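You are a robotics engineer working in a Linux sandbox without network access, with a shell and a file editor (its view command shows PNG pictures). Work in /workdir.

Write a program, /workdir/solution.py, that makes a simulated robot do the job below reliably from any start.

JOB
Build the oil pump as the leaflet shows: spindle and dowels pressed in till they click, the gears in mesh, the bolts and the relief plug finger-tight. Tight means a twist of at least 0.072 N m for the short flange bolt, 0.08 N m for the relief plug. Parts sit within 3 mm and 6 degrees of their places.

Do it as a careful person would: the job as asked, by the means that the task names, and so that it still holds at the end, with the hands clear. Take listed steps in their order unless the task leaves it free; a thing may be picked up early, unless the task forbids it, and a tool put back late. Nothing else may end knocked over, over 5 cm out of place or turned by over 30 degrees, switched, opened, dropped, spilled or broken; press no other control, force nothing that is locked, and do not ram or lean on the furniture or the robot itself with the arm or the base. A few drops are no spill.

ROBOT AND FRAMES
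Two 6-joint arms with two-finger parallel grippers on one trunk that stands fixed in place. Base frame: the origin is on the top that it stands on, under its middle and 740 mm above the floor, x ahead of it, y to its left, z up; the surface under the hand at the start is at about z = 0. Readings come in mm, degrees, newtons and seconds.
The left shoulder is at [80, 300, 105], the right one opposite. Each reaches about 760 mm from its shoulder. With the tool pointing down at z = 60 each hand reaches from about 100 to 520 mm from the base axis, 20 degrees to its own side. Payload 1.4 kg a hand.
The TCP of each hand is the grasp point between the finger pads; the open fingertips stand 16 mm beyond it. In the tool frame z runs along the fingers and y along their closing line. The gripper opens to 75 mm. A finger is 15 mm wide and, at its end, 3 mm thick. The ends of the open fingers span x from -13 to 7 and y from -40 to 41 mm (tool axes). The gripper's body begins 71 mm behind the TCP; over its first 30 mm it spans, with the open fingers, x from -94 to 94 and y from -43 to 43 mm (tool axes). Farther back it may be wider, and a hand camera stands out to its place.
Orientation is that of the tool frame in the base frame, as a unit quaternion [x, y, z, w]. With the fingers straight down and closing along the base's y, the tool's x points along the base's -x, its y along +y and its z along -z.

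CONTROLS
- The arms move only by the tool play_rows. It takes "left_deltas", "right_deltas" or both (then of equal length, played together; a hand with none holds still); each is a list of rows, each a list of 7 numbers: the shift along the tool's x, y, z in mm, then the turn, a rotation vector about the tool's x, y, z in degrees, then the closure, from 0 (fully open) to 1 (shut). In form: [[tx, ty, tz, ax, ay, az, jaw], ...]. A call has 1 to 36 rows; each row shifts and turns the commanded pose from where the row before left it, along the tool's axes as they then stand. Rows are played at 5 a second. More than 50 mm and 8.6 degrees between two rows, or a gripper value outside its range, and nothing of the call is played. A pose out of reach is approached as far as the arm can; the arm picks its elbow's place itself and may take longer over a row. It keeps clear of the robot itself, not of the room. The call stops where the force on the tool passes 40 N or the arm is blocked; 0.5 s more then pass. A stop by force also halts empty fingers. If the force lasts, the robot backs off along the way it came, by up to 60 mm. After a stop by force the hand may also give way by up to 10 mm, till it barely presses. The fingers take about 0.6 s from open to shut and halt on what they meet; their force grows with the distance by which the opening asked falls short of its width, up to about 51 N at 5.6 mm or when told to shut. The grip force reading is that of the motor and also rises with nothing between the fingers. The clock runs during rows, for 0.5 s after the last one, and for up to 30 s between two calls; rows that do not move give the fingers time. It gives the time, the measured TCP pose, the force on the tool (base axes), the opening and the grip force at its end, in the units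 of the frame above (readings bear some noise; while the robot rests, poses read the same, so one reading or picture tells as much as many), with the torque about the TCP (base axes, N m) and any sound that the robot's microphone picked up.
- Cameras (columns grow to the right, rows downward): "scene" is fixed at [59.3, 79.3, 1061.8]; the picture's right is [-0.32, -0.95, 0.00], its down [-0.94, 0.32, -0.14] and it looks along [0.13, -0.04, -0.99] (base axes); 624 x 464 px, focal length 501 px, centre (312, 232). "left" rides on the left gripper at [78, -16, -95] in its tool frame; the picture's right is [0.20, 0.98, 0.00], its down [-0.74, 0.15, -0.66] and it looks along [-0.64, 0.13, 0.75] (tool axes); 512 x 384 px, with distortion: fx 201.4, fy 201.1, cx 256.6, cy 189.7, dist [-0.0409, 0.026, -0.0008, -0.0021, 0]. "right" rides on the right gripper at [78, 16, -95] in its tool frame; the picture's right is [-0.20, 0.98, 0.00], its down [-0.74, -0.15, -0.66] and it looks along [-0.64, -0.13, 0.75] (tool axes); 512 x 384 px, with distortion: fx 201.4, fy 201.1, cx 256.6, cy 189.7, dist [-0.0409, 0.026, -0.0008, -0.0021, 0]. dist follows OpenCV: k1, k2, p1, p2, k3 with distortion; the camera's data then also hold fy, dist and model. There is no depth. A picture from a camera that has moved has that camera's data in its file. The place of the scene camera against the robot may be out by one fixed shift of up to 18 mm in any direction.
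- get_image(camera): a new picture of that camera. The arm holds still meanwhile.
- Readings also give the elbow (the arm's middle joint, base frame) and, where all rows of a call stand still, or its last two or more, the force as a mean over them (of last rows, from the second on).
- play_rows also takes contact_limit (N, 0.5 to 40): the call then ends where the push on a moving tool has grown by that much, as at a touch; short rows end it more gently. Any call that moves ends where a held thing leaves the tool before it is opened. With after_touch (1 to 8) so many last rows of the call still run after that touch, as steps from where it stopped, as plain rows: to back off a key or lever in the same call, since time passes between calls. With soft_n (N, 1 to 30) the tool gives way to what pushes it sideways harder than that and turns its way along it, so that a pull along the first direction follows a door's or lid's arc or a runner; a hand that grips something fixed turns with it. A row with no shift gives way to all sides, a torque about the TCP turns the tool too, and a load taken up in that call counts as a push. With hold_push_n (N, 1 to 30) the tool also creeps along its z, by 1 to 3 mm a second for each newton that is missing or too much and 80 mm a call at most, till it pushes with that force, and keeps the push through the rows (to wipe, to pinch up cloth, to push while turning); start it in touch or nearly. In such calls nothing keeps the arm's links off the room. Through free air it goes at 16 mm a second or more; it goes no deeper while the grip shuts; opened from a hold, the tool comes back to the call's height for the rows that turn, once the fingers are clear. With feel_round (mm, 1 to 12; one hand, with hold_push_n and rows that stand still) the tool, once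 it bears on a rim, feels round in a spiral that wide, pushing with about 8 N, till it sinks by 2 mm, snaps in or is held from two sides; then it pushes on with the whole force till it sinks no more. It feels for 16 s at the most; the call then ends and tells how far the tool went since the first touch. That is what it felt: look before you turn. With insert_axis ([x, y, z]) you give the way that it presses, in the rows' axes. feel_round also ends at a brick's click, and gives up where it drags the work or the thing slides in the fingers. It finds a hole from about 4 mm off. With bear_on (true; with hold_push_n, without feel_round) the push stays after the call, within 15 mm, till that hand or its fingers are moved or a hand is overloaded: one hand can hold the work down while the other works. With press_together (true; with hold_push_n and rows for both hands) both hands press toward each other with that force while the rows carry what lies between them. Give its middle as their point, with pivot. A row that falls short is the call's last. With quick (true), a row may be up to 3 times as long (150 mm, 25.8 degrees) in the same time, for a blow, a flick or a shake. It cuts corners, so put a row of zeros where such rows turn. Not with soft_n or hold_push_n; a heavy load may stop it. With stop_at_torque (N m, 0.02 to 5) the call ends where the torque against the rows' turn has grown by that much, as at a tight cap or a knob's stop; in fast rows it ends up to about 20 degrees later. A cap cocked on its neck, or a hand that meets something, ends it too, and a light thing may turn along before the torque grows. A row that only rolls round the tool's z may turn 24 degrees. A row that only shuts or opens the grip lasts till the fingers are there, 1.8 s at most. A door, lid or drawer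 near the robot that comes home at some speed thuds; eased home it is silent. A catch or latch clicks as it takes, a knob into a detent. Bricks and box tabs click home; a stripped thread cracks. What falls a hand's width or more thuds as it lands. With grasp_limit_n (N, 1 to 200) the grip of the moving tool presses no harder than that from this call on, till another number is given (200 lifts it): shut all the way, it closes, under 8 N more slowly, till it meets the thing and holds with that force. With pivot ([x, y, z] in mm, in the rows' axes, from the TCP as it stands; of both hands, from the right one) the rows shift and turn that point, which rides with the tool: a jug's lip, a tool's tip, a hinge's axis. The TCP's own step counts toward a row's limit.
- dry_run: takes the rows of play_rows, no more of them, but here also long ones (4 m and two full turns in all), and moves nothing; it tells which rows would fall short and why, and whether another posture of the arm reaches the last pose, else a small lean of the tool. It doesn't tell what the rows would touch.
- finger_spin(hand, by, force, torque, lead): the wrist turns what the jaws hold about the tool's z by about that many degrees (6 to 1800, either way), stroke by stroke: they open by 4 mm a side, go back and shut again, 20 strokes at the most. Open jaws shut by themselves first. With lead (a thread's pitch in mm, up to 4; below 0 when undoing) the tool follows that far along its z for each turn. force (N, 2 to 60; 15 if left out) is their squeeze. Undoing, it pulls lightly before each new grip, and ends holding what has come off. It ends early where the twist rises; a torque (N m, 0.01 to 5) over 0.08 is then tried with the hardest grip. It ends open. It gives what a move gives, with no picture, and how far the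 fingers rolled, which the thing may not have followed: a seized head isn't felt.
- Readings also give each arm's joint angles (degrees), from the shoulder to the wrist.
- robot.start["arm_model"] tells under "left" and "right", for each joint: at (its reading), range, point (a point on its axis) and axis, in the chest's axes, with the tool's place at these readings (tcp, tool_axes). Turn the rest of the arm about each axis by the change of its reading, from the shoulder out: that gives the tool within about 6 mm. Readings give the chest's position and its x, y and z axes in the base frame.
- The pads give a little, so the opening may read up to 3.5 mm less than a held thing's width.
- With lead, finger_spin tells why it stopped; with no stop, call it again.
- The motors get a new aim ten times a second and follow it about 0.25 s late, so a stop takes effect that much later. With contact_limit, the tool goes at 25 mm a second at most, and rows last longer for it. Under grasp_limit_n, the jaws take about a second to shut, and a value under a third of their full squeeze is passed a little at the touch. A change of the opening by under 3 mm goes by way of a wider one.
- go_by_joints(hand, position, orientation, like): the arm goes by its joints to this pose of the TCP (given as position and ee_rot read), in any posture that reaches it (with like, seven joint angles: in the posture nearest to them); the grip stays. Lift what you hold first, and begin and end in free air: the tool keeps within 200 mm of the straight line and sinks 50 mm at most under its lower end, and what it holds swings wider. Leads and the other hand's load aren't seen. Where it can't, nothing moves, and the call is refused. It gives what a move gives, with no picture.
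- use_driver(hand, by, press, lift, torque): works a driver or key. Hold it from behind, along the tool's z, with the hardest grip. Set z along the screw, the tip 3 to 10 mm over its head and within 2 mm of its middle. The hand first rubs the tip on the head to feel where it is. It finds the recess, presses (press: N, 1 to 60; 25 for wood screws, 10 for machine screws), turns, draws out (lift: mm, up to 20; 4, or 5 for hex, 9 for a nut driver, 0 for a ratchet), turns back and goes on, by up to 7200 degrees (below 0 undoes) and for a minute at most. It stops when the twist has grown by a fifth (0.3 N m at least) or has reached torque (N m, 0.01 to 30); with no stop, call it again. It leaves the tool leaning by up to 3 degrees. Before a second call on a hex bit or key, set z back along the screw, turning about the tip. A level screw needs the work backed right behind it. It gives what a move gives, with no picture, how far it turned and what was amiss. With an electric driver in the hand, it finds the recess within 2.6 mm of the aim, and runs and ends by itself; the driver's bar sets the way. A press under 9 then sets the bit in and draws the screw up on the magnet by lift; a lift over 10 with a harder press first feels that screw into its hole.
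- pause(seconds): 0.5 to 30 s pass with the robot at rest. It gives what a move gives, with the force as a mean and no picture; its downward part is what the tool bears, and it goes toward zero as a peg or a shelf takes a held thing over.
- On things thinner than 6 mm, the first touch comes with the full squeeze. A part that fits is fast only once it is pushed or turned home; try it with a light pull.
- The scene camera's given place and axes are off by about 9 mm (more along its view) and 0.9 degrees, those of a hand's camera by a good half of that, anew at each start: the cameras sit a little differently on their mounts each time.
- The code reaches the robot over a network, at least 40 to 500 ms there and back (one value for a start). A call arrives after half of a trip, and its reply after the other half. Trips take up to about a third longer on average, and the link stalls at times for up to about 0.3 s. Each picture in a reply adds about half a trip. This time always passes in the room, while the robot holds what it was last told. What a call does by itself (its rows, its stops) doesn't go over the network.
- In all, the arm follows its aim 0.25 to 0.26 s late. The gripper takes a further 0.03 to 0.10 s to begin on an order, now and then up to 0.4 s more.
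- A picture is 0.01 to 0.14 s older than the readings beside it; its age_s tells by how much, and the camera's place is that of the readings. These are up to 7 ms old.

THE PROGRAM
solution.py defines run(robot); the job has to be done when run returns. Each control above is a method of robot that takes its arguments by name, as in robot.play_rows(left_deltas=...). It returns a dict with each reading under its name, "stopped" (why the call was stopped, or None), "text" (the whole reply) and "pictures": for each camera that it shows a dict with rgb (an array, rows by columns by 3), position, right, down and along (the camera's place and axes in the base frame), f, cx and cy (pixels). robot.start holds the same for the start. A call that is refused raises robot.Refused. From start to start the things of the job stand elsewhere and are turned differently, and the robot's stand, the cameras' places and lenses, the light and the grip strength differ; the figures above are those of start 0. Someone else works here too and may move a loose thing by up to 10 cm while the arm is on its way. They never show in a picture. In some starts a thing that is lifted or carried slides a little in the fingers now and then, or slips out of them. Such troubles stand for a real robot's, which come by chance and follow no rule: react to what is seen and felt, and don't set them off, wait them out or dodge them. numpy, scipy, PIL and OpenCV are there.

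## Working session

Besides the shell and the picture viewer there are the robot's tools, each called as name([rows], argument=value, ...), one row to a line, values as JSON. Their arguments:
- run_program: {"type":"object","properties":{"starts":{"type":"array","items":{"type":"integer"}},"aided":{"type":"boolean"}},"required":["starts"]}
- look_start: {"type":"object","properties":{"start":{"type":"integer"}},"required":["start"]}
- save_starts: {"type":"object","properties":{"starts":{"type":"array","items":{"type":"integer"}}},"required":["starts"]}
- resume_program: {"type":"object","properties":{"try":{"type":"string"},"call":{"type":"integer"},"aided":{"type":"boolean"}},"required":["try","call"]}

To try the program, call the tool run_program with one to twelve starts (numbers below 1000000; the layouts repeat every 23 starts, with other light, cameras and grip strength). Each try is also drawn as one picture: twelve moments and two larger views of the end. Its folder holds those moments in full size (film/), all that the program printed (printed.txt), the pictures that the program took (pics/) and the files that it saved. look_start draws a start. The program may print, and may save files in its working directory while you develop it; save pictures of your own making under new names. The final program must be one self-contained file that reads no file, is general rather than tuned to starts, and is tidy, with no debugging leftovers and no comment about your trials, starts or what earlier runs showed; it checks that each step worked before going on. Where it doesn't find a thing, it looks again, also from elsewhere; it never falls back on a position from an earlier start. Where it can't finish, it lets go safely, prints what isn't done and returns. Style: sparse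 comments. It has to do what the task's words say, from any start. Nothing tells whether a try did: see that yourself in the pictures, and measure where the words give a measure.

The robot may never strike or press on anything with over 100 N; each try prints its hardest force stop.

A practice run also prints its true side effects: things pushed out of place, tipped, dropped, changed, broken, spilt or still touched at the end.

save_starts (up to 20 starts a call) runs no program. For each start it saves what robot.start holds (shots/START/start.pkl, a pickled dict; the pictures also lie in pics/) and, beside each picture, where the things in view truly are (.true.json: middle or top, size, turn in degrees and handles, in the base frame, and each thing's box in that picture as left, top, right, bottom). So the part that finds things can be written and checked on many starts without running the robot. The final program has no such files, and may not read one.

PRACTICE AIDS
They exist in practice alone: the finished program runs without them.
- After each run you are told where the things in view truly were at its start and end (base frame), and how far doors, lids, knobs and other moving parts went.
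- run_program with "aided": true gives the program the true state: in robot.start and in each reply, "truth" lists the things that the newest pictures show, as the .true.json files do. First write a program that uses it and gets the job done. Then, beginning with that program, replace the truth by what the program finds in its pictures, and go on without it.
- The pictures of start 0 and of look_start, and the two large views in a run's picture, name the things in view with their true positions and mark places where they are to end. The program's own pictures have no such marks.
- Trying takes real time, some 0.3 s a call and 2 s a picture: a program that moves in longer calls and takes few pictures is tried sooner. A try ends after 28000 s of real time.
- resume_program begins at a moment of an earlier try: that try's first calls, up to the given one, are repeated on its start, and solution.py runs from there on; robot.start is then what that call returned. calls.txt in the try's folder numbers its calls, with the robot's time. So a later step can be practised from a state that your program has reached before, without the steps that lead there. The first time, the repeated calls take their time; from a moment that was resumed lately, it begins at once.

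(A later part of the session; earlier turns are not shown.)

View /workdir/runs/036_start150/film.png

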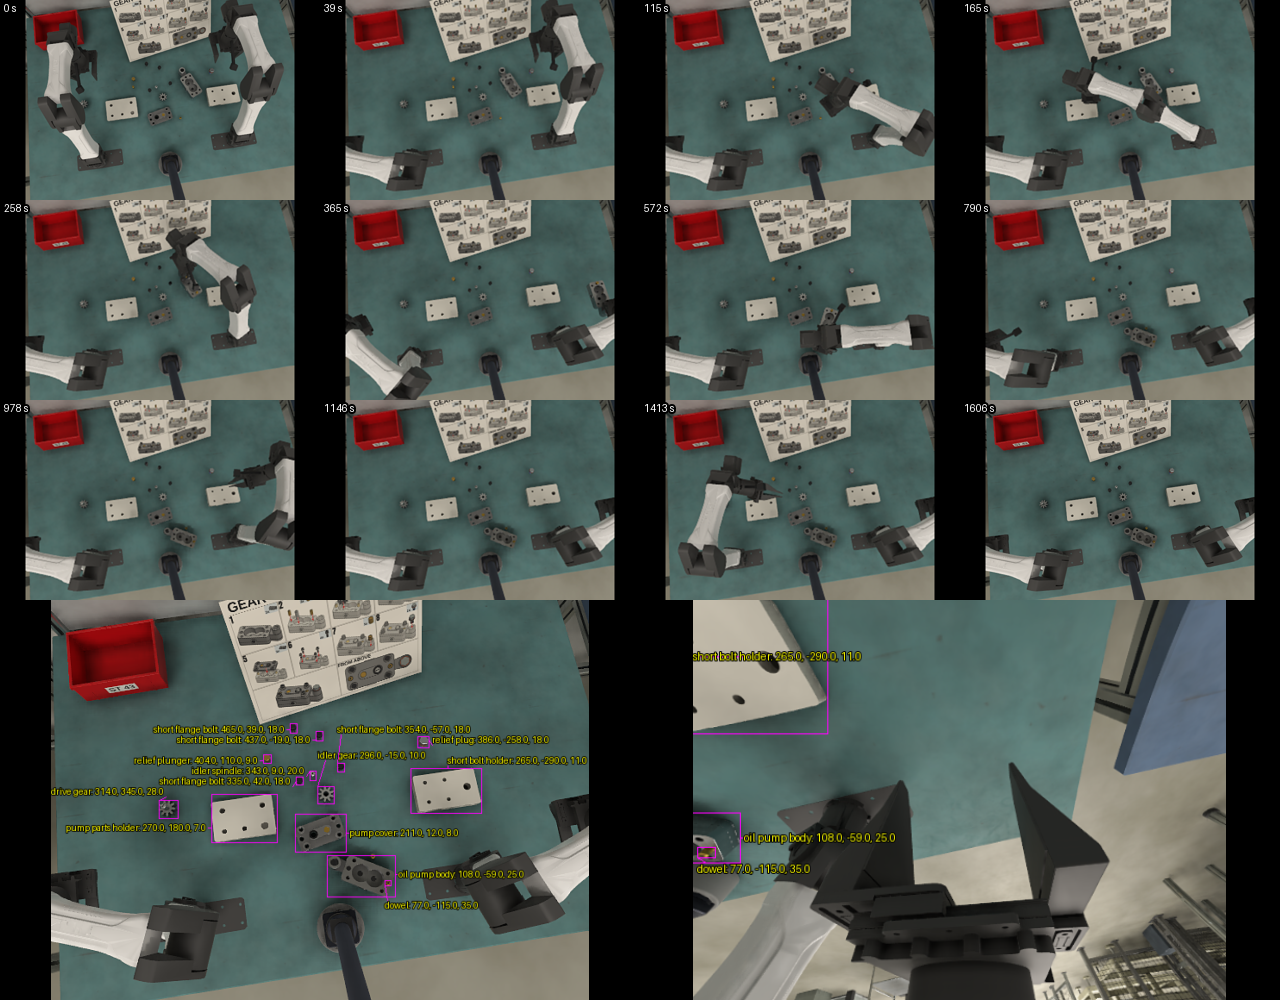

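View /workdir/runs/036_start153/film.png

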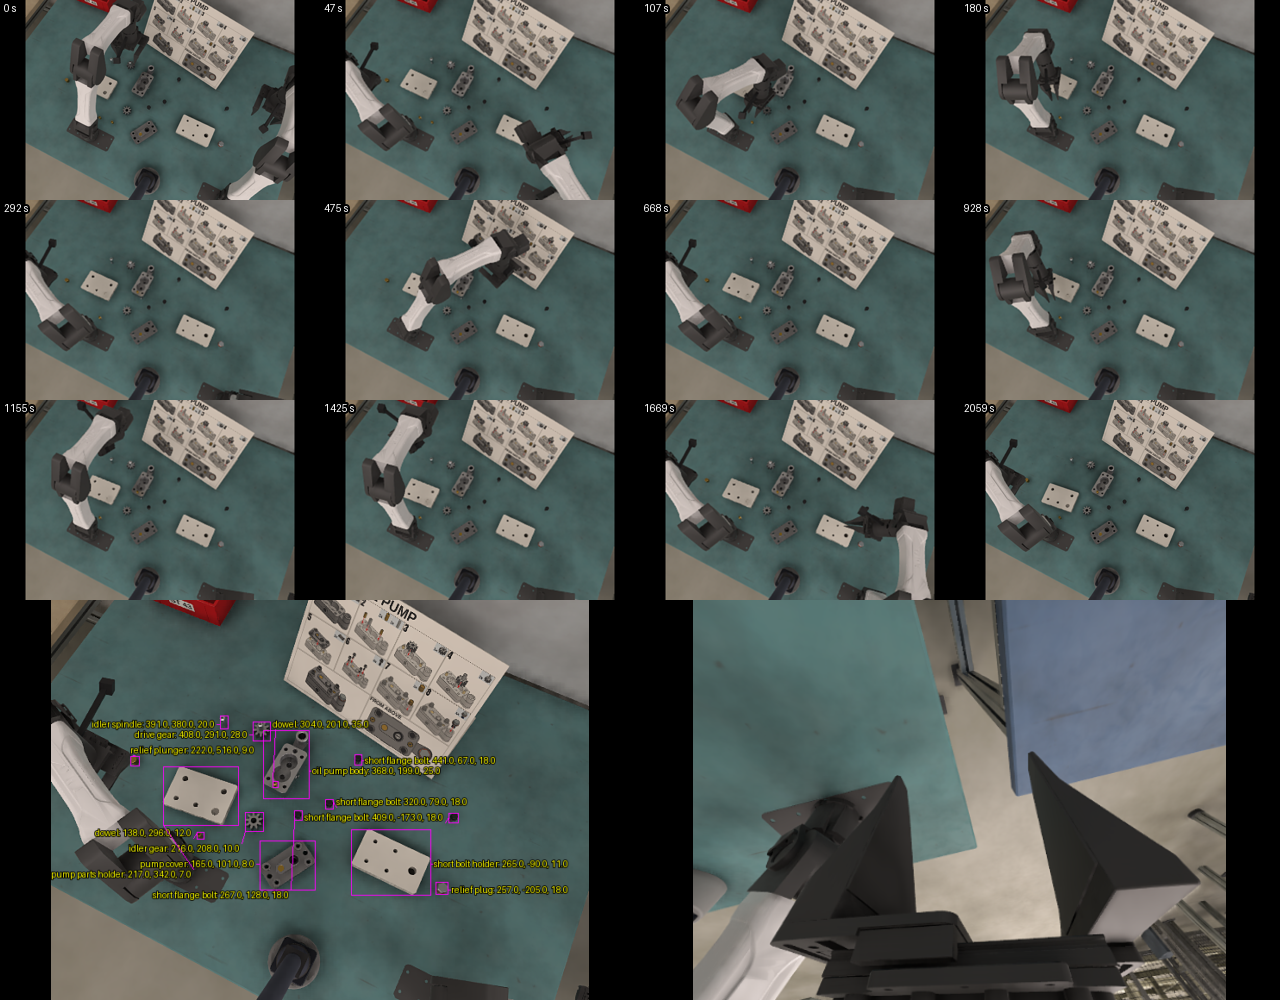

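```bash
cd /workdir/tools; cat seq.py pc.py; head -c 1500 ../runs/036_start150/calls.txt; ls ../runs/036_start150 ; ls ../runs/036_start150/pics | wc -l
```

```text
import glob,json,sys,numpy as np
run,lo,hi=sys.argv[1],float(sys.argv[2]),float(sys.argv[3])
fs=sorted(glob.glob(f'/workdir/runs/{run}/pics/*.json'),key=lambda f:int(f.split('/')[-1].split('_')[0]))[3:]
calls=[l.split() for l in open(f'/workdir/runs/{run}/calls.txt')]
g=[i for i,c in enumerate(calls) if c[3]=='get_image']
for k,(f,i) in enumerate(zip(fs,g)):
    nxt=g[k+1] if k+1<len(g) else len(calls)
    if lo<float(calls[i][1])<hi:
        j=json.load(open(f));print(f.split('/')[-1][:-5],*calls[i][:2],np.round(j['position']),np.round(j['along'],2),*[round(float(b[1])-float(a[1]),1) for a,b in zip(calls[i:nxt],calls[i+1:nxt]) if b[3]=='play_rows'][:22])
# pc.py run cols size mm x,y,z calls... : crops of a run's own pictures round a place (read camera pose)
import sys,glob,json,cv2,numpy as np
run,cols,size,mm=sys.argv[1],int(sys.argv[2]),int(sys.argv[3]),float(sys.argv[4]);ims=[]
for a in sys.argv[5:]:
    if ',' in a: P=np.array(eval(a),float);continue
    lo,hi=(map(int,a.split('-')) if '-' in a else (int(a),int(a)))
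    for n in range(lo,hi+1):
      for f in glob.glob(f'/workdir/runs/{run}/pics/{n:03d}_*.png'):
        j=json.load(open(f[:-3]+'json'));R=np.column_stack([j['right'],j['down'],j['along']]);c=(P-j['position'])@R
        u=c[:2]/c[2]*j['f']+[j['cx'],j['cy']];h=mm*j['f']/c[2]
        if c[2]<0 or not(0<u[0]<512 and 0<u[1]<384) or (lo!=hi and c[2]>330): continue
        z=size/2/h;im=cv2.warpAffine(cv2.imread(f),np.array([[z,0,size/2-z*u[0]],[0,z,size/2-z*u[1]]]),(size,size),flags=cv2.INTER_CUBIC)
        cv2.putText(im,str(n),(2,12),0,.45,(0,0,255),1);ims.append(im)
while len(ims)%cols: ims.append(0*ims[0])
cv2.imwrite('/workdir/v/a.png',np.vstack([np.hstack(ims[k:k+cols]) for k in range(0,len(ims),cols)]))
1 0.9 s dry_run
2 4.2 s play_rows
3 4.3 s get_image
4 6.2 s play_rows
5 6.5 s dry_run
6 9.0 s play_rows
7 9.2 s get_image
8 9.7 s dry_run
9 12.4 s play_rows
10 12.6 s get_image
11 13.2 s dry_run
12 20.1 s play_rows
13 20.3 s get_image
14 20.8 s dry_run
15 23.1 s play_rows
16 23.3 s get_image
17 23.9 s dry_run
18 25.6 s play_rows
19 25.8 s get_image
20 27.3 s play_rows
21 27.6 s dry_run
22 29.5 s play_rows
23 29.7 s get_image
24 30.3 s dry_run
25 33.0 s play_rows
26 33.2 s get_image
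27 33.8 s dry_run
28 35.7 s play_rows
29 35.9 s get_image
30 36.2 s dry_run
31 38.7 s play_rows
32 39.1 s dry_run
33 42.5 s play_rows
34 42.7 s get_image
35 44.2 s play_rows
36 44.5 s dry_run
37 47.0 s play_rows
38 47.2 s get_image
39 47.8 s dry_run
40 50.5 s play_rows
41 50.6 s get_image
42 51.2 s dry_run
43 58.1 s play_rows
44 58.3 s get_image
45 58.9 s dry_run
46 61.2 s play_rows
47 61.4 s get_image
48 62.0 s dry_run
49 63.6 s play_rows
50 63.9 s get_image
51 65.4 s play_rows
52 65.8 s dry_run
53 67.6 s play_rows
54 67.8 s get_image
55 68.4 s dry_run
56 71.1 s play_rows
57 71.3 s get_image
58 71.8 s dry_run
59 73.7 s play_rows
60 73.9 s get_image
61 74.2 s dry_run
62 76.7 s play_rows
63 106.9 s dry_run
64 114.8 s play_rows
65 117.3 s play_rows
66 117.5 s get_image
67 118.3 s dry_run
68 119.6 s play_rows
69 123.3 s play_rows
70 124.4 s play_rows
71 126.7 s play_rows
72 127.4 s dry_run
73 129.3 s play_rows
74 129.5 s get_image
75 130.4 s dry_run
76 131.6 s play_rows
77 133.3 s play_rows
78 133.5 scalls.txt
film
film.png
pics
printed.txt
solution.py
422
```

```bash
cd /workdir/tools; python seq.py 036_start150 105 340; echo; python seq.py 036_start153 120 330 | cut -c1-150
```

```text
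080_right 66 117.5 [256. -96. 186.] [-0.63  0.22 -0.75] 1.3 3.7 1.1 2.3 1.9
089_right 74 129.5 [ 330. -199.  197.] [-0.41  0.51 -0.75] 1.2 1.7
094_right 78 133.5 [ 336. -224.  167.] [-0.4   0.52 -0.75] 2.8 1.5 1.3 1.5 1.7 1.1 1.4 1.9 2.8
107_right 89 150.6 [422.  78. 190.] [-0.54  0.37 -0.76] 1.3 3.7 2.5 2.5 2.5 1.1 2.5 4.9
120_right 100 173.5 [ 278. -188.  190.] [ 0.68  0.08 -0.73] 1.5 1.8
125_right 104 177.8 [ 287. -139.  160.] [ 0.68  0.09 -0.72] 3.1 2.5 2.4 1.6 1.3 1.5 1.5 1.5 1.5 1.5 3.5 2.5 2.4 1.7 1.1 1.5 1.5 1.5 1.4 1.5 3.5 2.5
210_right 179 316.5 [ 286. -200.  188.] [ 0.66  0.2  -0.72] 3.3 2.5
215_right 183 323.1 [268. -33. 236.] [ 0.27 -0.62 -0.74] 3.2 2.5
219_right 187 329.4 [ 209. -194.  236.] [ 0.66  0.25 -0.71] 3.3 2.5
223_right 191 335.7 [ 360. -274.  235.] [-0.15  0.67 -0.73] 7.9 1.1 2.5 7.9 1.1

089_left 73 123.6 [290. 264. 230.] [-0.16 -0.36 -0.92] 1.5 1.6
093_left 77 127.6 [311. 222. 196.] [-0.17 -0.36 -0.92] 2.7 2.5 1.4 1.2 1.6 1.7 1.0 1.0 1.8 7.8 1.8 4.8
117_left 96 174.4 [166. 322. 202.] [ 0.15  0.18 -0.97] 1.3
126_left 103 189.8 [166. 331. 202.] [ 0.09  0.17 -0.98] 1.2 3.4 2.4 1.1 1.0 1.0 2.0 1.9 5.0
140_left 115 219.2 [339. 466. 329.] [ 0.07 -0.12 -0.99] 5.6
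144_left 118 226.1 [275. 264. 326.] [ 0.24  0.33 -0.91] 2.0
147_left 121 229.3 [273. 132. 302.] [-0.11 -0.03 -0.99] 1.6
150_left 124 232.1 [237.  47. 314.] [ 0.19  0.06 -0.98] 1.6 1.8
154_left 128 236.4 [369. 114. 321.] [-0.1   0.21 -0.97] 2.8
158_left 131 240.3 [387. 496. 287.] [-0.31 -0.25 -0.92] 1.8
161_left 134 243.3 [222. 500. 320.] [ 0.1   0.02 -0.99] 2.2 7.7
167_right 139 258.5 [ 101. -512.  362.] [ 0.53  0.11 -0.84] 1.6 2.2
171_right 143 262.9 [ 349. -480.  361.] [-0.06 -0.14 -0.99] 3.0
174_right 146 266.8 [ 250. -264.  356.] [ 0.25  0.25 -0.94] 6.8
178_right 149 276.1 [ 275. -264.  314.] [ 0.18 -0.3  -0.94] 2.0
181_right 152 279.1 [ 263. -139.  333.] [ 0.15  0.07 -0.99] 1.6
184_right 155 281.6 [228. -48. 284.] [ 0.12 -0.17 -0.98] 1.7 1.8
188_right 159 285.7 [ 375. -115.  304.] [-0.13 -0.25 -0.96] 2.6
191_right 162 289.2 [ 385. -477.  302.] [-0.21  0.28 -0.93] 1.8
195_right 165 291.9 [ 230. -470.  328.] [ 0.16  0.01 -0.99] 2.4 4.5
201_left 170 322.9 [158. 345. 202.] [ 0.05  0.18 -0.98] 1.2 3.5 2.5 1.0 1.1 1.0 2.0 1.6 5.5
```

```bash
cd /workdir; cat src/h_bench.py
```

```text
# ------------------------------------------------------- what is on the bench

class Thing:
    """Its spot is replaced whenever it may have moved. The pose of a vague thing is no more than a guess."""

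    def __init__(self, kind, pose, vague=False):
        self.kind, self.spot, self.vague = kind, Spot(pose), vague

    @property
    def pose(self):
        return self.spot.pose

    def middle(self):
        return self.kind.middle(self.pose)

    def tilt(self):
        return math.acos(np.clip(self.pose[2, 2], -1, 1))

    def yaw(self):
        return math.atan2(-self.pose[0, 1], self.pose[1, 1])

    def is_propped(self):
        return self.kind is COVER and self.tilt() > 0.001


def mark_shows(view, kind, pose):
    """Above 0 if a pin's mark is where this pose has it, below 0 if it isn't, 0 if the picture can't tell."""
    facing, span, faint = (0.4, 0.5, 0) if kind is PLUNGER else (0.72, 2, 0.24)
    mark = kind.mark.moved(pose)
    rays = view.pose[:3, 3] - mark.points
    mark = mark[((unit(rays) * mark.normals).sum(1) > facing) & (length(rays) < 260) & view.sees(view.project(mark.points))]
    if not len(mark.points):
        return 0
    shifts = np.array(list(itertools.product(np.arange(-span, span + 0.1, 0.5), repeat=2)))[:, None]
    on, *beside = (sample(view.cues, view.project(mark.points + s * mark.tangents) + shifts)[..., 0] for s in (0, 1, -1))
    return (on - np.maximum(*beside)).mean(1).max() - faint


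def tell_ends(thing, views):
    kind, other = thing.kind, thing.pose @ frame(thing.kind.height * UP, np.diag([1.0, -1, -1]))
    if kind.mark and (kind is not PLUNGER or thing.tilt() > 1):
        if sum(mark_shows(view, kind, other) - mark_shows(view, kind, thing.pose) for view in views) > 0.05:
            thing.spot = Spot(other)


def shade(view, mask, points, value=0, grow=2):
    points = apply(inverse(view.pose), points)
    points = points[points[:, 2] > 0.42 * length(points[:, :2])]
    if len(points) > 2:
        paint(mask, view.pixels(points), value, grow)


def matlike(cues):
    dark, solid, yellow = np.moveaxis(cues, -1, 0)
    return 1 - np.clip(np.maximum(np.maximum(solid, dark - 0.15 + solid / 2) / 0.85, abs(yellow) / 0.35), 0, 1)


def inside_by(outline, place):
    return cv2.pointPolygonTest(outline, (float(place[0]), float(place[1])), True)


def stroke(angle, half):
    end = np.rint(half * np.array([math.cos(angle), math.sin(angle)])).astype(int)
    return cv2.line(np.zeros((2 * half + 1,) * 2, np.uint8), half - end, half + end, 1)


def find_walls(view):
    """The mat's far edges as outward normals and offsets: the bench's back may rise there."""
    mat = (matlike(cv2.blur(view.cues, (5, 5))) > 0.6).astype(np.uint8)
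    count, labels, stats, _ = cv2.connectedComponentsWithStats(cv2.morphologyEx(mat, cv2.MORPH_OPEN, np.ones((5, 5))))
    large = [k for k in range(1, count) if stats[k, cv2.CC_STAT_AREA] > 400]
    if not large:
        return []
    pixels = cv2.approxPolyDP(cv2.convexHull(np.argwhere(np.isin(labels, large))[:, ::-1]), 3, True)[:, 0].astype(float)
    corners, walls = view.on_plane(pixels, 0)[:, :2], []
    for k in range(len(corners)):
        normal = unit((corners[k] - corners[k - 1])[::-1] * [1, -1])
        normal *= np.sign(normal @ (corners[k] - corners.mean(0)))
        if normal[0] > 0.5 and length(corners[k] - corners[k - 1]) > 500 and view.sees((pixels[k] + pixels[k - 1]) / 2):
            walls.append((normal, max(normal @ corners[k] + 30, 620)))
    return walls


def best_match(views, edges, poses, gap):
    """The pose at which edges agree best with many pictures, comparing so far to each side of them."""
    scores, usual = np.zeros(len(poses)), edges.moved(poses[len(poses) // 2])
    sides = np.array([[apply(pose, edges.points + s * edges.normals) for pose in poses] for s in (-gap, gap)])
    for view in views:
        inner, outer = view.project(sides)
        agree = np.clip(edge_contrast(sample(view.cues, inner), sample(view.cues, outer), edges.kinds), 0, 1)
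        facing = ((view.pose[:3, 3] - usual.points) * usual.normals).sum(1) > 20
        scores += ((agree - 0.2) * view.sees(inner) * (facing | (edges.points[:, 2] > 0))).sum(1)
    return poses[scores.argmax()]


def fit_upright(views, edges, pose, span, turn):
    shifts, turns = np.linspace(-span, span, 17), np.unique(np.linspace(-turn, turn, 5))
    return best_match(views, edges, [pose @ frame((x, y, 0), rot_z(yaw)) for x in shifts for y in shifts for yaw in turns], span / 9)


class Bench:
    """Where things are, as far as the pictures have shown it."""

    CELL = 2.5
    GRID = ground_grid((-60, -720), (720, 720), CELL)
    BALL = unit(np.vstack([np.eye(3), -np.eye(3), box_corners([-1] * 3, [1] * 3)])) * 1.15
    SHEET = np.array([(x, y, z) for x in range(-215, 216, 43) for z in range(0, 271, 30) for y in (0.463 * z - 5, 193 - 0.26 * z)])

    def __init__(self, models):
        self.models, self.sightings, self.things, self.fitted = models, [], [], []
        self.fixtures = [Thing(POLE, frame())] + [Thing(PLATE, frame(base)) for base in BASES.values()]
        self.leaflet, self.walls, self.mat = None, [], None
        self.clutter, self.from_clutter = np.zeros(self.GRID.shape[:2], np.uint8), None
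        self.hints, self.letdowns, self.dropped_at = collections.defaultdict(list), [], None

    def all(self, kind):
        return [thing for thing in self.things if thing.kind is kind]

    def body(self):
        return self.all(BODY)[0]

    def missing(self, kind):
        return kind.count - len(self.all(kind)) - sum(other is kind for other, _ in self.fitted)

    def seat_of(self, kind):
        return next((seat for other, seat in self.fitted if other is kind), None)

    def lose(self, kind, place, dropped=False):
        self.hints[kind].append(place)
        if dropped:
            self.dropped_at = place

    def forget(self, thing):
        """Gives up a thing that wasn't as it seemed."""
        self.things.remove(thing)
        self.letdowns.append(thing.middle())
        self.lose(thing.kind, thing.middle())

    def put(self, kind, pose):
        self.things.append(Thing(kind, kind.settled(pose)))

    def contents(self, without=None):
        items = [(thing.kind, thing.pose) for thing in self.things + self.fixtures if thing is not without]
        return items + [(kind, body.pose @ seat) for kind, seat in self.fitted for body in self.all(BODY) if body is not without]

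    def slabs(self, without=None):
        return [slab for kind, pose in self.contents(without) for slab in (PLINTH if kind is PLATE else kind).slabs(pose)]

    def space_at(self, points, without=None):
        cells = (points - self.GRID[0, 0])[None, :, 1::-1] / self.CELL
        gaps = [slab_distance(points, self.slabs(without)), sample(self.from_clutter, cells)[0],
                [inside_by(self.mat, point) for point in points]]
        return np.min(gaps + ([] if self.leaflet is None else [leaflet_distance(points, self.leaflet)]), 0)

    def edges(self, kind):
        if kind is not BODY:
            return kind.edges
        lid = self.seat_of(COVER)
        edges = BODY.edges if lid is None else COVER.edges.moved(lid) + TOWER_BORE
        for part, seat in self.fitted:
            if part in (BOLT, PLUG) or lid is None and part is not SPINDLE:
                edges = edges[length((edges.points - seat[:3, 3])[:, :2]) > part.box[:, 0].max() + 1]
        return edges

    def share_seen(self, view, thing, border=3):
        return view.sees(view.project(apply(thing.pose, self.edges(thing.kind).points)), border).mean()

    def prepare(self, view, without=None):
        """Gives a hand's picture its true pose and marks where it shows more than mat."""
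        model = self.models[view.camera]
        view.pose = model.camera(view.joints)[0]
        view.free = np.ones_like(view.free)
        hide_gripper(view, model.mount)
        for hull in view.load.kind.hulls if view.load else ():
            paint(view.free, view.pixels(apply(inverse(model.mount) @ view.load.hold, hull)), 0, 4)
        view.plain = view.free.copy()
        hulls = [apply(pose, hull) for kind, pose in self.contents(without) for hull in kind.hulls]
        for hull in hulls + ([] if self.leaflet is None else [apply(self.leaflet, self.SHEET)]):
            shade(view, view.plain, hull)
        self.hide_arms(view)

    def hide_arms(self, view):
        """Near the arms, all that hangs together with them in the picture counts as arm."""
        near, core = np.zeros((2, *view.free.shape), np.uint8)
        for side, joints in view.arms.items():
            spheres = np.vstack([arm_spheres(side, 40), (0, 18, 0, -5, 62)])
            spheres = spheres[(spheres[:, 4] > 15) & (spheres[:, 0] < (3 if side == view.camera else 7))]
            for centre, radius in zip(self.models[side].centres(self.models[side].true_joints(joints), spheres), spheres[:, 4]):
                shade(view, near, centre + radius * self.BALL, 1)
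                shade(view, core, centre + 0.5 * min(radius, 45) * self.BALL, 1, 0)
        _, labels = cv2.connectedComponents(view.plain * (matlike(view.cues) < 0.6) * (abs(view.cues[..., 2]) < 0.25))
        arms = np.isin(labels, labels[(core > 0) & (labels > 0)]) | (np.bincount(labels.ravel()) > 2500)[labels] & (labels > 0)
        view.plain[near * cv2.dilate(arms.astype(np.uint8), np.ones((7, 7))) > 0] = 0

    def sight(self, view, thing, doubt, span):
        """A sighting of a large thing near where it is thought to be, or None."""
        edges, pose = self.edges(thing.kind), inverse(view.pose) @ thing.pose
        if self.share_seen(view, thing) < 0.12 + doubt / 30 or length(pose[:3, 3]) > 480:
            return None
        bare = np.ones_like(view.free)
        for part, seat in self.fitted if thing.kind is BODY else ():
            for hull in (apply(seat, hull) for hull in part.hulls):
                if hull[:, 2].max() > 52:
                    paint(bare, view.pixels(apply(pose, np.maximum(hull, (-np.inf, -np.inf, 44)))), 0, 2)
        edges = edges[sample(bare, edges.in_picture(view, pose)[0][None])[0] > 0]
        pixels, normals = edges.in_picture(view, pose)
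        spread = camera_spread(inverse(pose), doubt, doubt * DEG / 3)
        shift, _ = best_shift(view, pixels, normals, edges.kinds, span, 2)
        start = move_for_shift(view, pose, edges.points, shift, spread)
        move, information, found = fit_edges([(view, pose, edges)], spread, (7, 5, 4, 3, 2, 1.5), start)
        if found < (0.55 if thing.kind in (BODY, COVER) else 0.9):
            return None
        return Sighting(view, thing.spot, pose @ twist(move), information)

    def locate(self, view, thing, point=(0, 0, 0)):
        """Corrects a thing's place from a close picture. Gives its pose, with a point of it where that picture has it, or None."""
        if thing.kind in SMALL:
            return self.locate_small(view, thing)
        trial = Thing(thing.kind, thing.pose)
        sighting = self.sight(view, trial, 3, 8)
        if sighting and thing.is_propped():
            thing.spot = Spot(view.pose @ sighting.pose)
            return thing.pose
        if sighting is None:
            trial.spot.pose, score = search(view, self.edges(thing.kind), thing.pose[:2, 3] - 125, thing.pose[:2, 3] + 125)
            sighting = self.sight(view, trial, 3, 8) if score > 0.5 else None
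        if sighting is None:
            return None
        self.sightings.append(sighting)
        self.calibrate((30, 6, 4, 4))
        if sighting not in self.sightings:
            return None
        thing.spot, seen = trial.spot, self.models[view.camera].camera(view.joints)[0] @ sighting.pose
        return shifted(thing.pose, apply(seen, point) - apply(thing.pose, point))

    def locate_small(self, view, thing):
        kind, tilt = thing.kind, thing.tilt()
        self.prepare(view, thing)
        turns = np.arange(-2, 3) * kind.period / 5 if kind.period and not 0.1 < tilt < 3 else [0]
        starts = [(*(thing.middle()[:2] + shift), 12 * (thing.yaw() + turn))
                  for turn in turns for shift in itertools.product((0, -2.5, 2.5), repeat=2)]
        posed = functools.partial(resting_pose, kind, tilt, 0)
        patch = Patch(view, thing.middle(), kind.radius + 22)
        numbers, score, most = fit_part(kind, [patch], posed, starts, [1.5, 1.5, 1.5])
        ray = unit(thing.middle() - view.pose[:3, 3])
        low = max(0, 1 - (ray[2] / 0.8) ** 2)  # a low view tells little of the distance, and steel shows badly in it
        numbers[:2] -= low * np.outer(unit(ray[:2]), unit(ray[:2])) @ (numbers[:2] - thing.middle()[:2])
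        if score < (0.25 - 0.2 * low) * most + 3 or length(numbers[:2] - thing.middle()[:2]) > 10:
            hidden = sample(view.plain, view.project(apply(thing.pose, kind.corners))[None]).mean() < 0.5
            return thing.pose if hidden and patch.compare(kind, thing.pose)[0] > -3 else None
        thing.spot = Spot(posed(numbers))
        tell_ends(thing, [view])
        return thing.pose

    def measure_load(self, view):
        """The load as it truly sits in the fingers. One picture can't tell a small lean from a shift."""
        (kind, hold, _), model, view = view.load, self.models[view.camera], copy.copy(view)
        view.free = np.ones_like(view.free)
        hide_gripper(view, model.mount, 2)
        tip, part = inverse(model.mount) @ frame(TIP), frame(-TIP) @ hold

        def fit(slide, lean, play):
            spread = np.diag(np.square([0.3, 0.25, 0.3, 0.5 * DEG, play * DEG, (3 if kind.period == TOOTH else 0.5) * DEG]))
            spread[:3, :3] += np.outer(*[(1.2, 0, 1.2)] * 2)
            start = np.array([slide, 0, slide, 0, lean * DEG, 0])
            edges = Edges(kind.edges.points, kind.edges.normals, ANY) if kind is COVER else kind.silhouette(view, tip @ twist(start) @ part)
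            move, _, found = fit_edges([(view, tip, edges.moved(part))], spread, (3, 2, 1.5, 1.5), start)
            return found - 0.02 * length(move[:3]) - 0.4 * abs(move[4]), move

        for leans, play in (((0, -7, 7), 2.5), ((0,), 0.25)):
            found, move = max((fit(slide, lean, play) for slide in (0, -1.5, 1.5, 3) for lean in leans), key=lambda each: each[0])
            if abs(move[4]) > 3.5 * DEG:
                break
        return Load(kind, frame(TIP) @ twist(move) @ part if found > 0.4 else hold)

    def read_teeth(self, view, kind):
        """Notes how a fitted gear's teeth stand. Tells whether they were seen."""
        seat, angles = self.seat_of(kind), np.arange(0, 360, 4) * DEG
        points = seat[:3, 3] * [1, 1, 0] + np.array([rot_z(angle) @ (radius, 0, 34) for radius in (14, 15, 16, 17) for angle in angles])
        pixels = view.project(apply(self.body().pose, points))
        seen = view.sees(pixels)
        if seen.mean() < 0.4:
            return False
        light = -sample(view.cues, pixels[None])[0, seen, 0]
        wave = np.mean((light - light.mean()) * np.exp(9j * np.tile(angles, 4)[seen])) / (light.std() + 0.02)
< truncated lines 288-296 >
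...ows_fitted(self, view, kind):
        if self.locate(view, self.body()) is None:
            return False
        return kind is COVER or (self.shows_plunger(view) if kind is PLUNGER else self.read_teeth(view, kind))

    def calibrate(self, rounds=(6, 4, 4)):
        if self.sightings:
            misfits = adjust(self.models, self.sightings, rounds)
            self.sightings = [s for s, misfit in zip(self.sightings, misfits) if misfit < 40]

    def find_large(self, kind, views):
        best, score = None, 0.74
        for view in sorted(views, key=lambda view: abs(view.pose[1, 3])):
            if score < 0.88:
                middle = view.on_plane(view.centre - (0, 60), 0)[:2]
                best, score = max((best, score), search(view, self.edges(kind), middle - 240, middle + 240), key=lambda hit: hit[1])
        return best

    def find_leaflet(self, view):
        pose, score = search(view, leaflet_edges(), (300, -500), (750, 500), 4.0, np.arange(-160, -19, 1.5) * DEG)
        if score > 0.62:
            self.leaflet = pose

    def take_in(self, views):
        """Finds the large things in the first pictures and calibrates the arms on them."""
        for doubt, span, rounds in ((8, 40, (1000, 100, 20, 6, 4, 4)), (5, 20, (20, 6, 4, 4)), (3, 8, (6, 4, 4))):
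            for view in views:
                self.prepare(view)
            for kind in LARGE:
                if self.missing(kind) and (pose := self.find_large(kind, views)) is not None:
                    self.things.append(Thing(kind, pose))
            large = [thing for thing in self.things if thing.kind in LARGE]
            for thing in large if self.sightings else ():
                thing.spot.pose = best_match(views, thing.kind.edges, [thing.pose, thing.pose @ HALF_TURN], 1.8)
            self.sightings = [s for view in views for thing in large if (s := self.sight(view, thing, doubt, span))]
            self.calibrate(rounds)
            self.things = [thing for thing in self.things if any(s.spot is thing.spot for s in self.sightings)]
        for fixture in self.fixtures:
            fixture.spot.pose = fit_upright(views, fixture.kind.edges, fixture.pose, 20, 0)
        if self.leaflet is not None:
            for span, turn in ((96, 4 * DEG), (32, 2 * DEG), (12, 1 * DEG)):
                self.leaflet = fit_upright(views, leaflet_edges(), self.leaflet, span, turn)

    def strangeness(self, views, points):
        """For each point, the share of the pictures that show something unknown there, and their weight."""
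        total = np.zeros(points.shape[:2] + (2,), np.float32)
        for view in views:
            mat, local = matlike(view.cues), apply(inverse(view.pose), points)
            telling = (view.plain > 0) | (mat > 0.6)
            weight = (local[..., 2] > 0.45 * length(local)) * (length(local) < 620) * (400 / length(local)) ** 2
            total += sample(np.dstack([telling * (1 - mat), telling]).astype(np.float32), view.pixels(local)) * weight[..., None]
        return total[..., 0] / (total[..., 1] + 0.1), total[..., 1]

    def map_mat(self, views):
        share, weight = self.strangeness(views, self.GRID + 5 * UP)
        if self.mat is None:
            bare = cv2.erode(((share < 0.3) & (weight > 0.3)).astype(np.uint8), np.ones((9, 9)))
            self.mat = cv2.convexHull(self.GRID[bare > 0, :2].astype(np.float32))
        self.clutter[weight > 1] = share[weight > 1] > 0.6
        self.clutter[self.clutter > 0] = slab_distance(self.GRID[self.clutter > 0] + 5 * UP, self.slabs()) > 15
        clear = 1 - cv2.morphologyEx(self.clutter, cv2.MORPH_OPEN, np.ones((3, 3)))
        self.from_clutter = self.CELL * cv2.distanceTransform(clear, cv2.DIST_L2, 3)

    def unexplained(self, views, outline, level):
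        """Places on a level surface where all pictures show something small that isn't known."""
        peaks = []
        for height in (5, 19, 37):
            share, _ = self.strangeness(views, self.GRID + (level + height) * UP)
            long = np.max([cv2.morphologyEx(share, cv2.MORPH_OPEN, stroke(k * 15 * DEG, 14)) for k in range(12)], 0)
            peaks.append(cv2.GaussianBlur(share - long, (0, 0), 0.8))
        peak = np.max(peaks, 0)
        labels, count = ndimage.label((peak > 0.3) & (peak > 0.7 * cv2.dilate(peak, np.ones((7, 7)))))
        places = [self.GRID[labels == k].mean(0) for k in 1 + np.argsort(ndimage.minimum(-peak, labels, range(1, count + 1)))]
        return [place + level * UP for place in places if inside_by(outline, place) > 0 and self.could_rest(place + level * UP)]

    def could_rest(self, place):
        reach = min(length((place - base)[:2]) for base in BASES.values())
        return place[0] > -15 and reach < 625 and slab_distance(place + 6 * UP, self.slabs()) > 0.3

    def patches(self, views, place, radius, count=4):
        place = place + 15 * UP
        clear = [view for view in views if view.sees(view.project(place)) and length(view.pose[:3, 3] - place) < 620]
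        around = place + 14 * self.BALL

        def worth(view):
            return sample(view.plain, view.project(around)[None]).mean() ** 2 / length(view.pose[:3, 3] - place)
        return [Patch(view, place, radius, 0.3 if len(views) == 1 else 0.5) for view in sorted(clear, key=worth)[-count:]]

    def identify(self, views, place, kinds):
        """The small part that explains the pictures round a place best, after its quality."""
        def merit(fit):
            return fit[1] * (1.3 if self.missing(fit[3]) else 1)

        patches, tries = self.patches(views, place, 58), []
        for kind in kinds:
            for tilt in np.multiply(kind.tilts, DEG):
                yaws = np.arange(12) * 30 * DEG if 0 < tilt < 3 else np.arange(4) * kind.period / 4 if kind.period else [0]
                starts = [(*place[:2], 12 * yaw) for yaw in yaws]
                posed = functools.partial(resting_pose, kind, tilt, place[2])
                tries.append((*fit_part(kind, patches, posed, starts, [3, 3, 3], effort=20), kind, posed))
        fits = [(*fit_part(kind, patches, posed, [numbers + (0, 0, 12 * turn)], [3, 3, 3], effort=100), kind, posed)
                for numbers, _, _, kind, posed in sorted(tries, key=merit)[-5:]
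                for turn in (0, math.pi)[:1 + (kind in (BOLT, DRIVE, PLUG) and abs(posed(numbers)[2, 2]) < 0.9)]]
        numbers, score, most, kind, posed = max(fits, key=merit)
        thing = Thing(kind, posed(numbers))
        tell_ends(thing, views)
        rays = [unit(patch.view.pose[:3, 3] - thing.middle()) for patch in patches if patch.compare(kind, thing.pose) @ (1, -0.2) > 1.5]
        letdowns = sum(length((other - thing.middle())[:2]) < 20 for other in self.letdowns)
        thing.vague = letdowns > 1 or all(length(a - b) < 0.2 for a, b in itertools.combinations(rays, 2))
        return score / (most + 15) * (length(numbers[:2] - place[:2]) < 22) - 0.1 * letdowns, thing

    def tell_gears(self, views, quality, thing, in_focus):
        """The gears look alike from afar. Of two that seem to be of one kind, the one seen closely is believed."""
        other, twins = GEARS[thing.kind is GEARS[0]], self.all(thing.kind)
        if self.missing(other) and twins and in_focus and not thing.vague:
            self.things.remove(twins[0])
            self.lose(other, twins[0].middle())
        elif self.missing(other) and not self.missing(thing.kind):
            quality, thing = self.identify(views, thing.middle() * [1, 1, 0], [other])
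            thing.vague |= bool(twins)
        return quality, thing

    def find_small(self, views, focus=None):
        """Adds the missing small parts. One that shows faintly or from a single side is only a hint for a closer look."""
        for view in views:
            self.prepare(view)
        self.map_mat(views)
        found = []
        for place in self.unexplained(views, self.mat, 0):
            if all(quality < 0.45 or length((thing.middle() - place)[:2]) > 12 for quality, thing in found):
                found.append(self.identify(views, place, [kind for kind in SMALL if self.missing(kind) or self.all(kind)]))
        for quality, thing in sorted(found, key=lambda hit: hit[1].vague - hit[0]):
            in_focus = focus is not None and length((thing.middle() - focus)[:2]) < 30
            if quality > 0.5 and thing.kind in GEARS and self.could_rest(thing.middle() * [1, 1, 0]):
                quality, thing = self.tell_gears(views, quality, thing, in_focus)
            if quality > 0.2 and self.missing(thing.kind) and self.could_rest(thing.middle() * [1, 1, 0]):
                if quality > 0.3 and (in_focus or not thing.vague):
                    self.things.append(thing)
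                elif not in_focus and all(length(hint - thing.middle()) > 30 for hint in self.hints[thing.kind]):
                    self.hints[thing.kind].insert(0, thing.middle())
        for view in views:
            self.prepare(view)
        self.map_mat(views)

    def levelled(self, view):
        """A copy of a picture in which the bare tops of the large things look like the mat."""
        view, tops = copy.copy(view), np.zeros_like(view.free)
        pieces = [(apply(pose, hull), kind, pose, k) for kind, pose in self.contents() for k, hull in enumerate(kind.hulls)]
        for hull, kind, pose, k in sorted(pieces, key=lambda piece: piece[0][:, 2].max()):
            shade(view, tops, hull)
            if kind in LARGE and k == 0:
                rim, *marks = kind.top
                shade(view, tops, apply(pose, rim.points - 2.5 * rim.normals), 1 + LARGE.index(kind), 0)
                for mark in marks:
                    shade(view, tops, apply(pose, mark.points + mark.normals))
        view.cues, view.plain = view.cues.copy(), view.plain.copy()
        for label in np.unique(tops * view.free)[1:]:
            top = tops * view.free == label
            cues = view.cues[top] - np.median(view.cues[top], 0)
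            cues[:, 1] = np.clip(abs(cues[:, 0]) / 0.3 - 0.4, 0, 1)
            view.cues[top], view.plain[top] = cues, 1
        view.cues[view.plain == 0] = 0, 1, 0
        return view

    def find_stray(self, kind, views):
        """Looks for a small part on top of the large things."""
        views, found = [self.levelled(view) for view in views], []
        for rim in (apply(pose, other.top[0].points) for other, pose in self.contents() if other in LARGE):
            outline = cv2.convexHull(rim[:, :2].astype(np.float32))
            found += [self.identify(views, place, [kind]) for place in self.unexplained(views, outline, rim[0, 2] + 0.5)]
        quality, thing = max((hit for hit in found if not hit[1].vague), key=lambda hit: hit[0], default=(0, None))
        if quality > 0.25:
            self.things.append(Thing(kind, thing.pose, vague=True))

    def fit_cover(self, views, pose):
        """The share of the cover's edges that close pictures show near a pose, and its pose with tilt and height left free."""
        looks = [(view, inverse(view.pose) @ pose, COVER.edges) for view in views if self.share_seen(view, Thing(COVER, pose)) > 0.5
                 and length(eye := apply(inverse(pose), view.pose[:3, 3])) < min(330, 2 * eye[2])]
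        if not looks:
            return 0, pose
        move, _, found = fit_edges(looks, [6, 6, 6, 0.15, 0.15, 0.15], (9, 7, 5, 4, 3, 2, 1.5))
        return found, pose @ twist(move)

    def propped_poses(self, views, place):
        """The likeliest poses near a place for a cover that has fallen onto something."""
        turns = [(roll, 0, 0) for roll in (20, -20, 42, -42)] + [(0, pitch, 0) for pitch in (16, -16, 32, -32)]
        tipped = [frame(rotation=rot(np.multiply(turn, DEG))) for turn in turns]
        tipped = [frame(42 * UP)] + [shifted(pose, -apply(pose, COVER.corners)[:, 2].min() * UP) for pose in tipped]
        close, hits = sorted(views, key=lambda view: length(view.on_plane(view.centre, 0) - place))[:3], []
        for view, lie in itertools.product(close, tipped):
            pose, score = search(view, COVER.edges.moved(lie), place[:2] - 110, place[:2] + 110, 2.5, np.arange(0, 360, 6) * DEG)
            hits.append((score, pose @ lie))
        return [pose for score, pose in sorted(hits, key=lambda hit: -hit[0])[:5] if score > 0.55]

    def find_cover(self, views, focus, flat):
        """The cover's pose, or None, given what the search for a flat one has found."""
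        guesses = [flat] if flat is not None else [] if focus is None else self.propped_poses(views, focus)
        found, pose = max((self.fit_cover(views, guess @ turn) for guess in guesses for turn in (frame(), HALF_TURN)),
                          key=lambda fit: fit[0], default=(0, None))
        if found < 0.66 or flat is not None and pose[2, 3] < 4:
            return flat
        seated = any(length(pose[:3, 3] - body.pose[:3, 3] - 34 * UP) < 5 for body in self.all(BODY))
        return None if seated else pose

    def find_again(self, kind, views, focus):
        for other in [thing for thing in self.things if thing.kind in RACKS or kind is COVER and thing.kind is BODY]:
            for view in [view for view in views if self.share_seen(view, other, 25) > 0.9][:1]:
                self.locate(view, other)
        if kind in SMALL:
            return self.find_small(views, focus)
        if (pose := self.find_large(kind, views)) is not None:
            pose = best_match(views, self.edges(kind), [pose, pose @ HALF_TURN], 1.8)
        if kind is COVER:
            pose = self.find_cover(views, focus, pose)
        if pose is not None:
            self.things.append(Thing(kind, pose))

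    def sight_small(self, views):
        """Adds the small parts to what the arms are calibrated on."""
        for thing, view in itertools.product([thing for thing in self.things if thing.kind in SMALL], views):
            corners = view.project(apply(thing.pose, thing.kind.corners))
            if not view.sees(corners, 8).all() or length(view.pose[:3, 3] - thing.middle()) > 450:
                continue
            self.prepare(view, thing)
            if sample(view.plain, corners[None]).min() == 0:
                continue
            ray = thing.middle() - view.pose[:3, 3]
            across = np.linalg.svd(ray[None])[2][1:]
            numbers, score, most = fit_part(thing.kind, [Patch(view, thing.middle(), thing.kind.radius + 20)],
                                            lambda shift: shifted(thing.pose, shift @ across), [(0, 0)], [1.5, 1.5], effort=60)
            if score > 0.5 * most:
                slope = np.hstack([across @ thing.pose[:3, :3], np.cross(thing.kind.height / 2 * UP, across @ thing.pose[:3, :3])])
                pose = inverse(view.pose) @ shifted(thing.pose, numbers @ across)
                self.sightings.append(Sighting(view, thing.spot, pose, slope.T @ slope * (view.focal[0] / 0.3 / length(ray)) ** 2))
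        self.calibrate()
```

```bash
cd /workdir; cat src/i_rig.py; cat tools/off.py
```

```text
# ------------------------------------------------------ moving and looking

FLOOR, CARRY = 57.0, 76.0  # no loose part is taller than the first; hands and loads travel above the second
STATIONS = np.array([[46, -31, 107, 79, 12, -108], [7, 7, 95, 81, 42, -104], [-54, -21, 119, 81, 45, -91],
                     [27, -8, 105, 81, -27, 56], [-12, -7, 111, 72, -47, 81], [-29, -20, 123, 53, -28, 111],
                     [-7, 5, 96, 77, -30, 104], [49, 2, 98, 79, -35, 112], [81, -12, 113, 73, -46, 76]]) * DEG
PARKED = np.array([72, -23, 115, 80, 0, 108]) * DEG
MIRRORED = {"left": np.ones(6), "right": np.array([-1, 1, 1, 1, -1, -1.0])}


class Rig:
    """Both arms, and the bench as they have seen it."""

    def __init__(self, robot):
        self.robot, self.readings, self.clicked, self.last_view = robot, robot.start, False, {}
        self.arms = [Arm(self, side) for side in SIDES]
        self.bench = Bench({arm.side: arm.model for arm in self.arms})
        self.random = np.random.default_rng(0)

    def call(self, name, **arguments):
        try:
            reply = getattr(self.robot, name)(**arguments)
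        except self.robot.Refused as refusal:
            reply = {"stopped": f"refused: {refusal}", "text": ""}
        self.readings = {**self.readings, **reply}
        self.clicked |= any(line.startswith("heard") and ("snap" in line or "click" in line) for line in reply["text"].splitlines())
        return reply

    def other(self, arm):
        return self.arms[arm is self.arms[0]]

    def room(self, arm, opening=None, without=None, floor=FLOOR):
        """The obstacles as they are now; with an opening, as the bare hand will find them down at its work."""
        other, load = self.other(arm), []
        posture, spheres = PARKED * MIRRORED[other.side], arm_spheres(other.side, 75)
        if opening is None:
            posture, opening = other.posture(), max(arm.opening, arm.width())
            load = [(*corner, 2) for corner in apply(arm.load.hold, arm.load.kind.box)] if arm.load else []
        else:
            floor = -10.0
        spheres = spheres[spheres[:, 4] > 4]
        return Room(arm.model, arm_spheres(arm.side, opening, load), (other.model.centres(posture, spheres), spheres[:, 4]),
                    self.bench.slabs(without), self.bench.leaflet, self.bench.walls, floor)

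    def travel(self, arm, posture, floor=FLOOR, then=()):
        """Goes to a posture, provided that the arm can then follow some further commands."""
        for margin in (15, 18, 10, 5):
            route = self.room(arm, floor=floor).route(arm.posture(arm.command), posture, margin, self.random)
            if route and arm.clear_of_itself([*(commands := arm.way_through(route[1:])), *then]):
                arm.play(commands)
                if length(arm.read_pose()[:3, 3] - arm.command[:3, 3]) > 7:
                    arm.shake([arm.command])
                    arm.anchor(1)
                if length(arm.pose()[:3, 3] - arm.model.tool(posture)[:3, 3]) < 12:
                    return
            elif arm.load is None and arm.opening < arm.width() - 3:
                arm.play([arm.opening])
        raise Detour(f"there is no free way for the {arm.side} arm")

    def park(self, arm):
        if abs(arm.posture() - PARKED * MIRRORED[arm.side]).max() > 8 * DEG:
            self.travel(arm, PARKED * MIRRORED[arm.side])

    def hover(self, arm, pose):
        """Takes the hand to carrying height behind a pose, with the other arm out of its way."""
        posture = arm.model.posture(raised(pose, arm.load), 30, 1)
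        self.park(self.other(arm))
        if posture is not None:
            with contextlib.suppress(Detour):
                self.travel(arm, posture, then=[arm.aim(stop) for stop in between(arm.model.tool(posture), pose, 30)])
                return
        arm.barred.append(pose)
        raise Detour(f"the {arm.side} hand has to come another way")

    def rise(self, arm, straight=14):
        pose = arm.pose()
        if raised(pose, arm.load)[2, 3] > pose[2, 3] + 8:
            stops = between(pose, shifted(pose, straight * UP), 7)
            stops += between(stops[-1], raised(stops[-1], arm.load), 20)
            arm.play([arm.aim(stop) for stop in [pose] + stops + stops[-1:]])

    def look(self, arm):
        view = View(arm.side, self.call("get_image", camera=arm.side)["pictures"][arm.side], arm.width())
        view.arms, view.load = {each.side: each.joints() for each in self.arms}, arm.load
        if view.joints is None:
            view.joints = arm.joints()
        self.bench.prepare(view)
        self.last_view[arm.side] = view
        return view

    def survey(self, arm, scatter=0.0):
        views = []
        for k, station in enumerate(STATIONS * MIRRORED[arm.side]):
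            station = np.clip(station + scatter * self.random.normal(size=6), JOINT_LOW + 4 * DEG, JOINT_HIGH - 4 * DEG)
            arm.opening = 0.0 if arm.load else 10.5 if k % 5 else 75.0
            if self.room(arm, floor=80).clearance(station) > 8:
                with contextlib.suppress(Trouble):
                    self.travel(arm, arm.model.true_joints(station), 80)
                    views.append(self.look(arm))
        self.park(arm)
        return views

    def get_bearings(self):
        scene, views = View("scene", self.robot.start["pictures"]["scene"]), []
        self.bench.find_leaflet(scene)
        self.bench.walls = find_walls(scene)
        for scatter in (0, 6 * DEG, 10 * DEG):
            for arm in self.arms:
                views += self.survey(arm, scatter)
            own = {arm: [view for view in views if view.camera == arm.side] for arm in self.arms}
            if min(map(len, own.values())) >= 4:
                for arm in self.arms:
                    arm.model.mount = find_mount(own[arm])
                self.bench.take_in(views)
                if self.bench.all(BODY) and (scatter or not any(map(self.bench.missing, LARGE))):
                    self.bench.find_small(views)
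                    self.bench.sight_small(views)
                    return
        raise Stuck("the pump body isn't to be seen")

    def view_of(self, place, bearing):
        """A close picture of a place, looking about along a bearing from the nearer arm's line to it."""
        arm = min(self.arms, key=lambda each: length(place - BASES[each.side]))
        arm.opening, height = (0.0, 150) if arm.load else (75.0, 125)
        outwards = math.atan2(*(place - BASES[arm.side])[1::-1])
        self.park(self.other(arm))
        for back, turn in itertools.product((55, 120, 200), (0, 20, -20, 40, -40, 70, -70)):
            yaw = outwards + bearing + turn * DEG
            posture = arm.model.posture(hand_down(place * [1, 1, 0] + rot_z(yaw) @ [-back, 0, height], yaw), 16, 2)
            if posture is not None and self.room(arm).clearance(posture) > 16:
                with contextlib.suppress(Trouble):
                    self.travel(arm, posture)
                    return [self.look(arm)]
        return []

    def resurvey(self):
        views = []
        for arm in self.arms:
            self.park(self.other(arm))
            views += self.survey(arm, 3 * DEG)
        return views

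    def comb(self, side):
        places = [np.array([x, side * y, 0.0]) for x in (120, 260, 400) for y in (60, 210, 360, 510)]
        bearings = self.random.uniform(-100, 100, len(places)) * DEG
        return [view for place, bearing in zip(places, bearings) if inside_by(self.bench.mat, place) > 0
                for view in self.view_of(place, bearing)]

    def searches(self, kind):
        """Looks ever more widely while a thing is missing, and gives each set of pictures that didn't show it."""
        bench, hints, follows = self.bench, self.bench.hints[kind], 0
        sweeps = [self.resurvey, functools.partial(self.comb, 1), functools.partial(self.comb, -1)]
        while bench.missing(kind):
            if hints and follows < 4:
                focus, follows = hints.pop(), follows + 1
                views = [view for bearing in (-85, 0, 85) for view in self.view_of(focus, bearing * DEG)]
            elif bench.all(kind):
                return
            elif sweeps:
                focus, follows, views = None, 0, sweeps.pop(0)()
            else:
                bench.letdowns.clear()
                raise Trouble(f"the {kind.name} isn't to be seen")
            bench.find_again(kind, views, focus)
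            if bench.missing(kind):
                yield views
        hints.clear()

    def find(self, kind):
        for _ in self.searches(kind):
            pass


def backed(pose, height):
    """A pose drawn back along the fingers till it is so much higher."""
    return shifted(pose, height * pose[:3, 2] / min(pose[2, 2], -0.5))


def raised(pose, load):
    points = np.vstack([[TIP], apply(load.hold, load.kind.corners)]) if load else [TIP]
    return backed(pose, CARRY - apply(pose, points)[:, 2].min())
exec(open('/workdir/tools/raw.py').read())
import time
def mkrig(B):
    rig=Rig.__new__(Rig);rig.readings={};rig.snaps=0;rig.last_view={};rig.random=np.random.default_rng(0);rig.bench=B
    for s in SIDES:
        p=forward(s,PARKED*MIRRORED[s]);rig.readings.update({s+'_position':p[:3,3],s+'_ee_rot':Rotation.from_matrix(p[:3,:3]).as_quat(),s+'_gripper_width':30})
    rig.arms=[Arm(rig,s) for s in SIDES]
    for a in rig.arms: a.model=B.models[a.side]
    return rig
```

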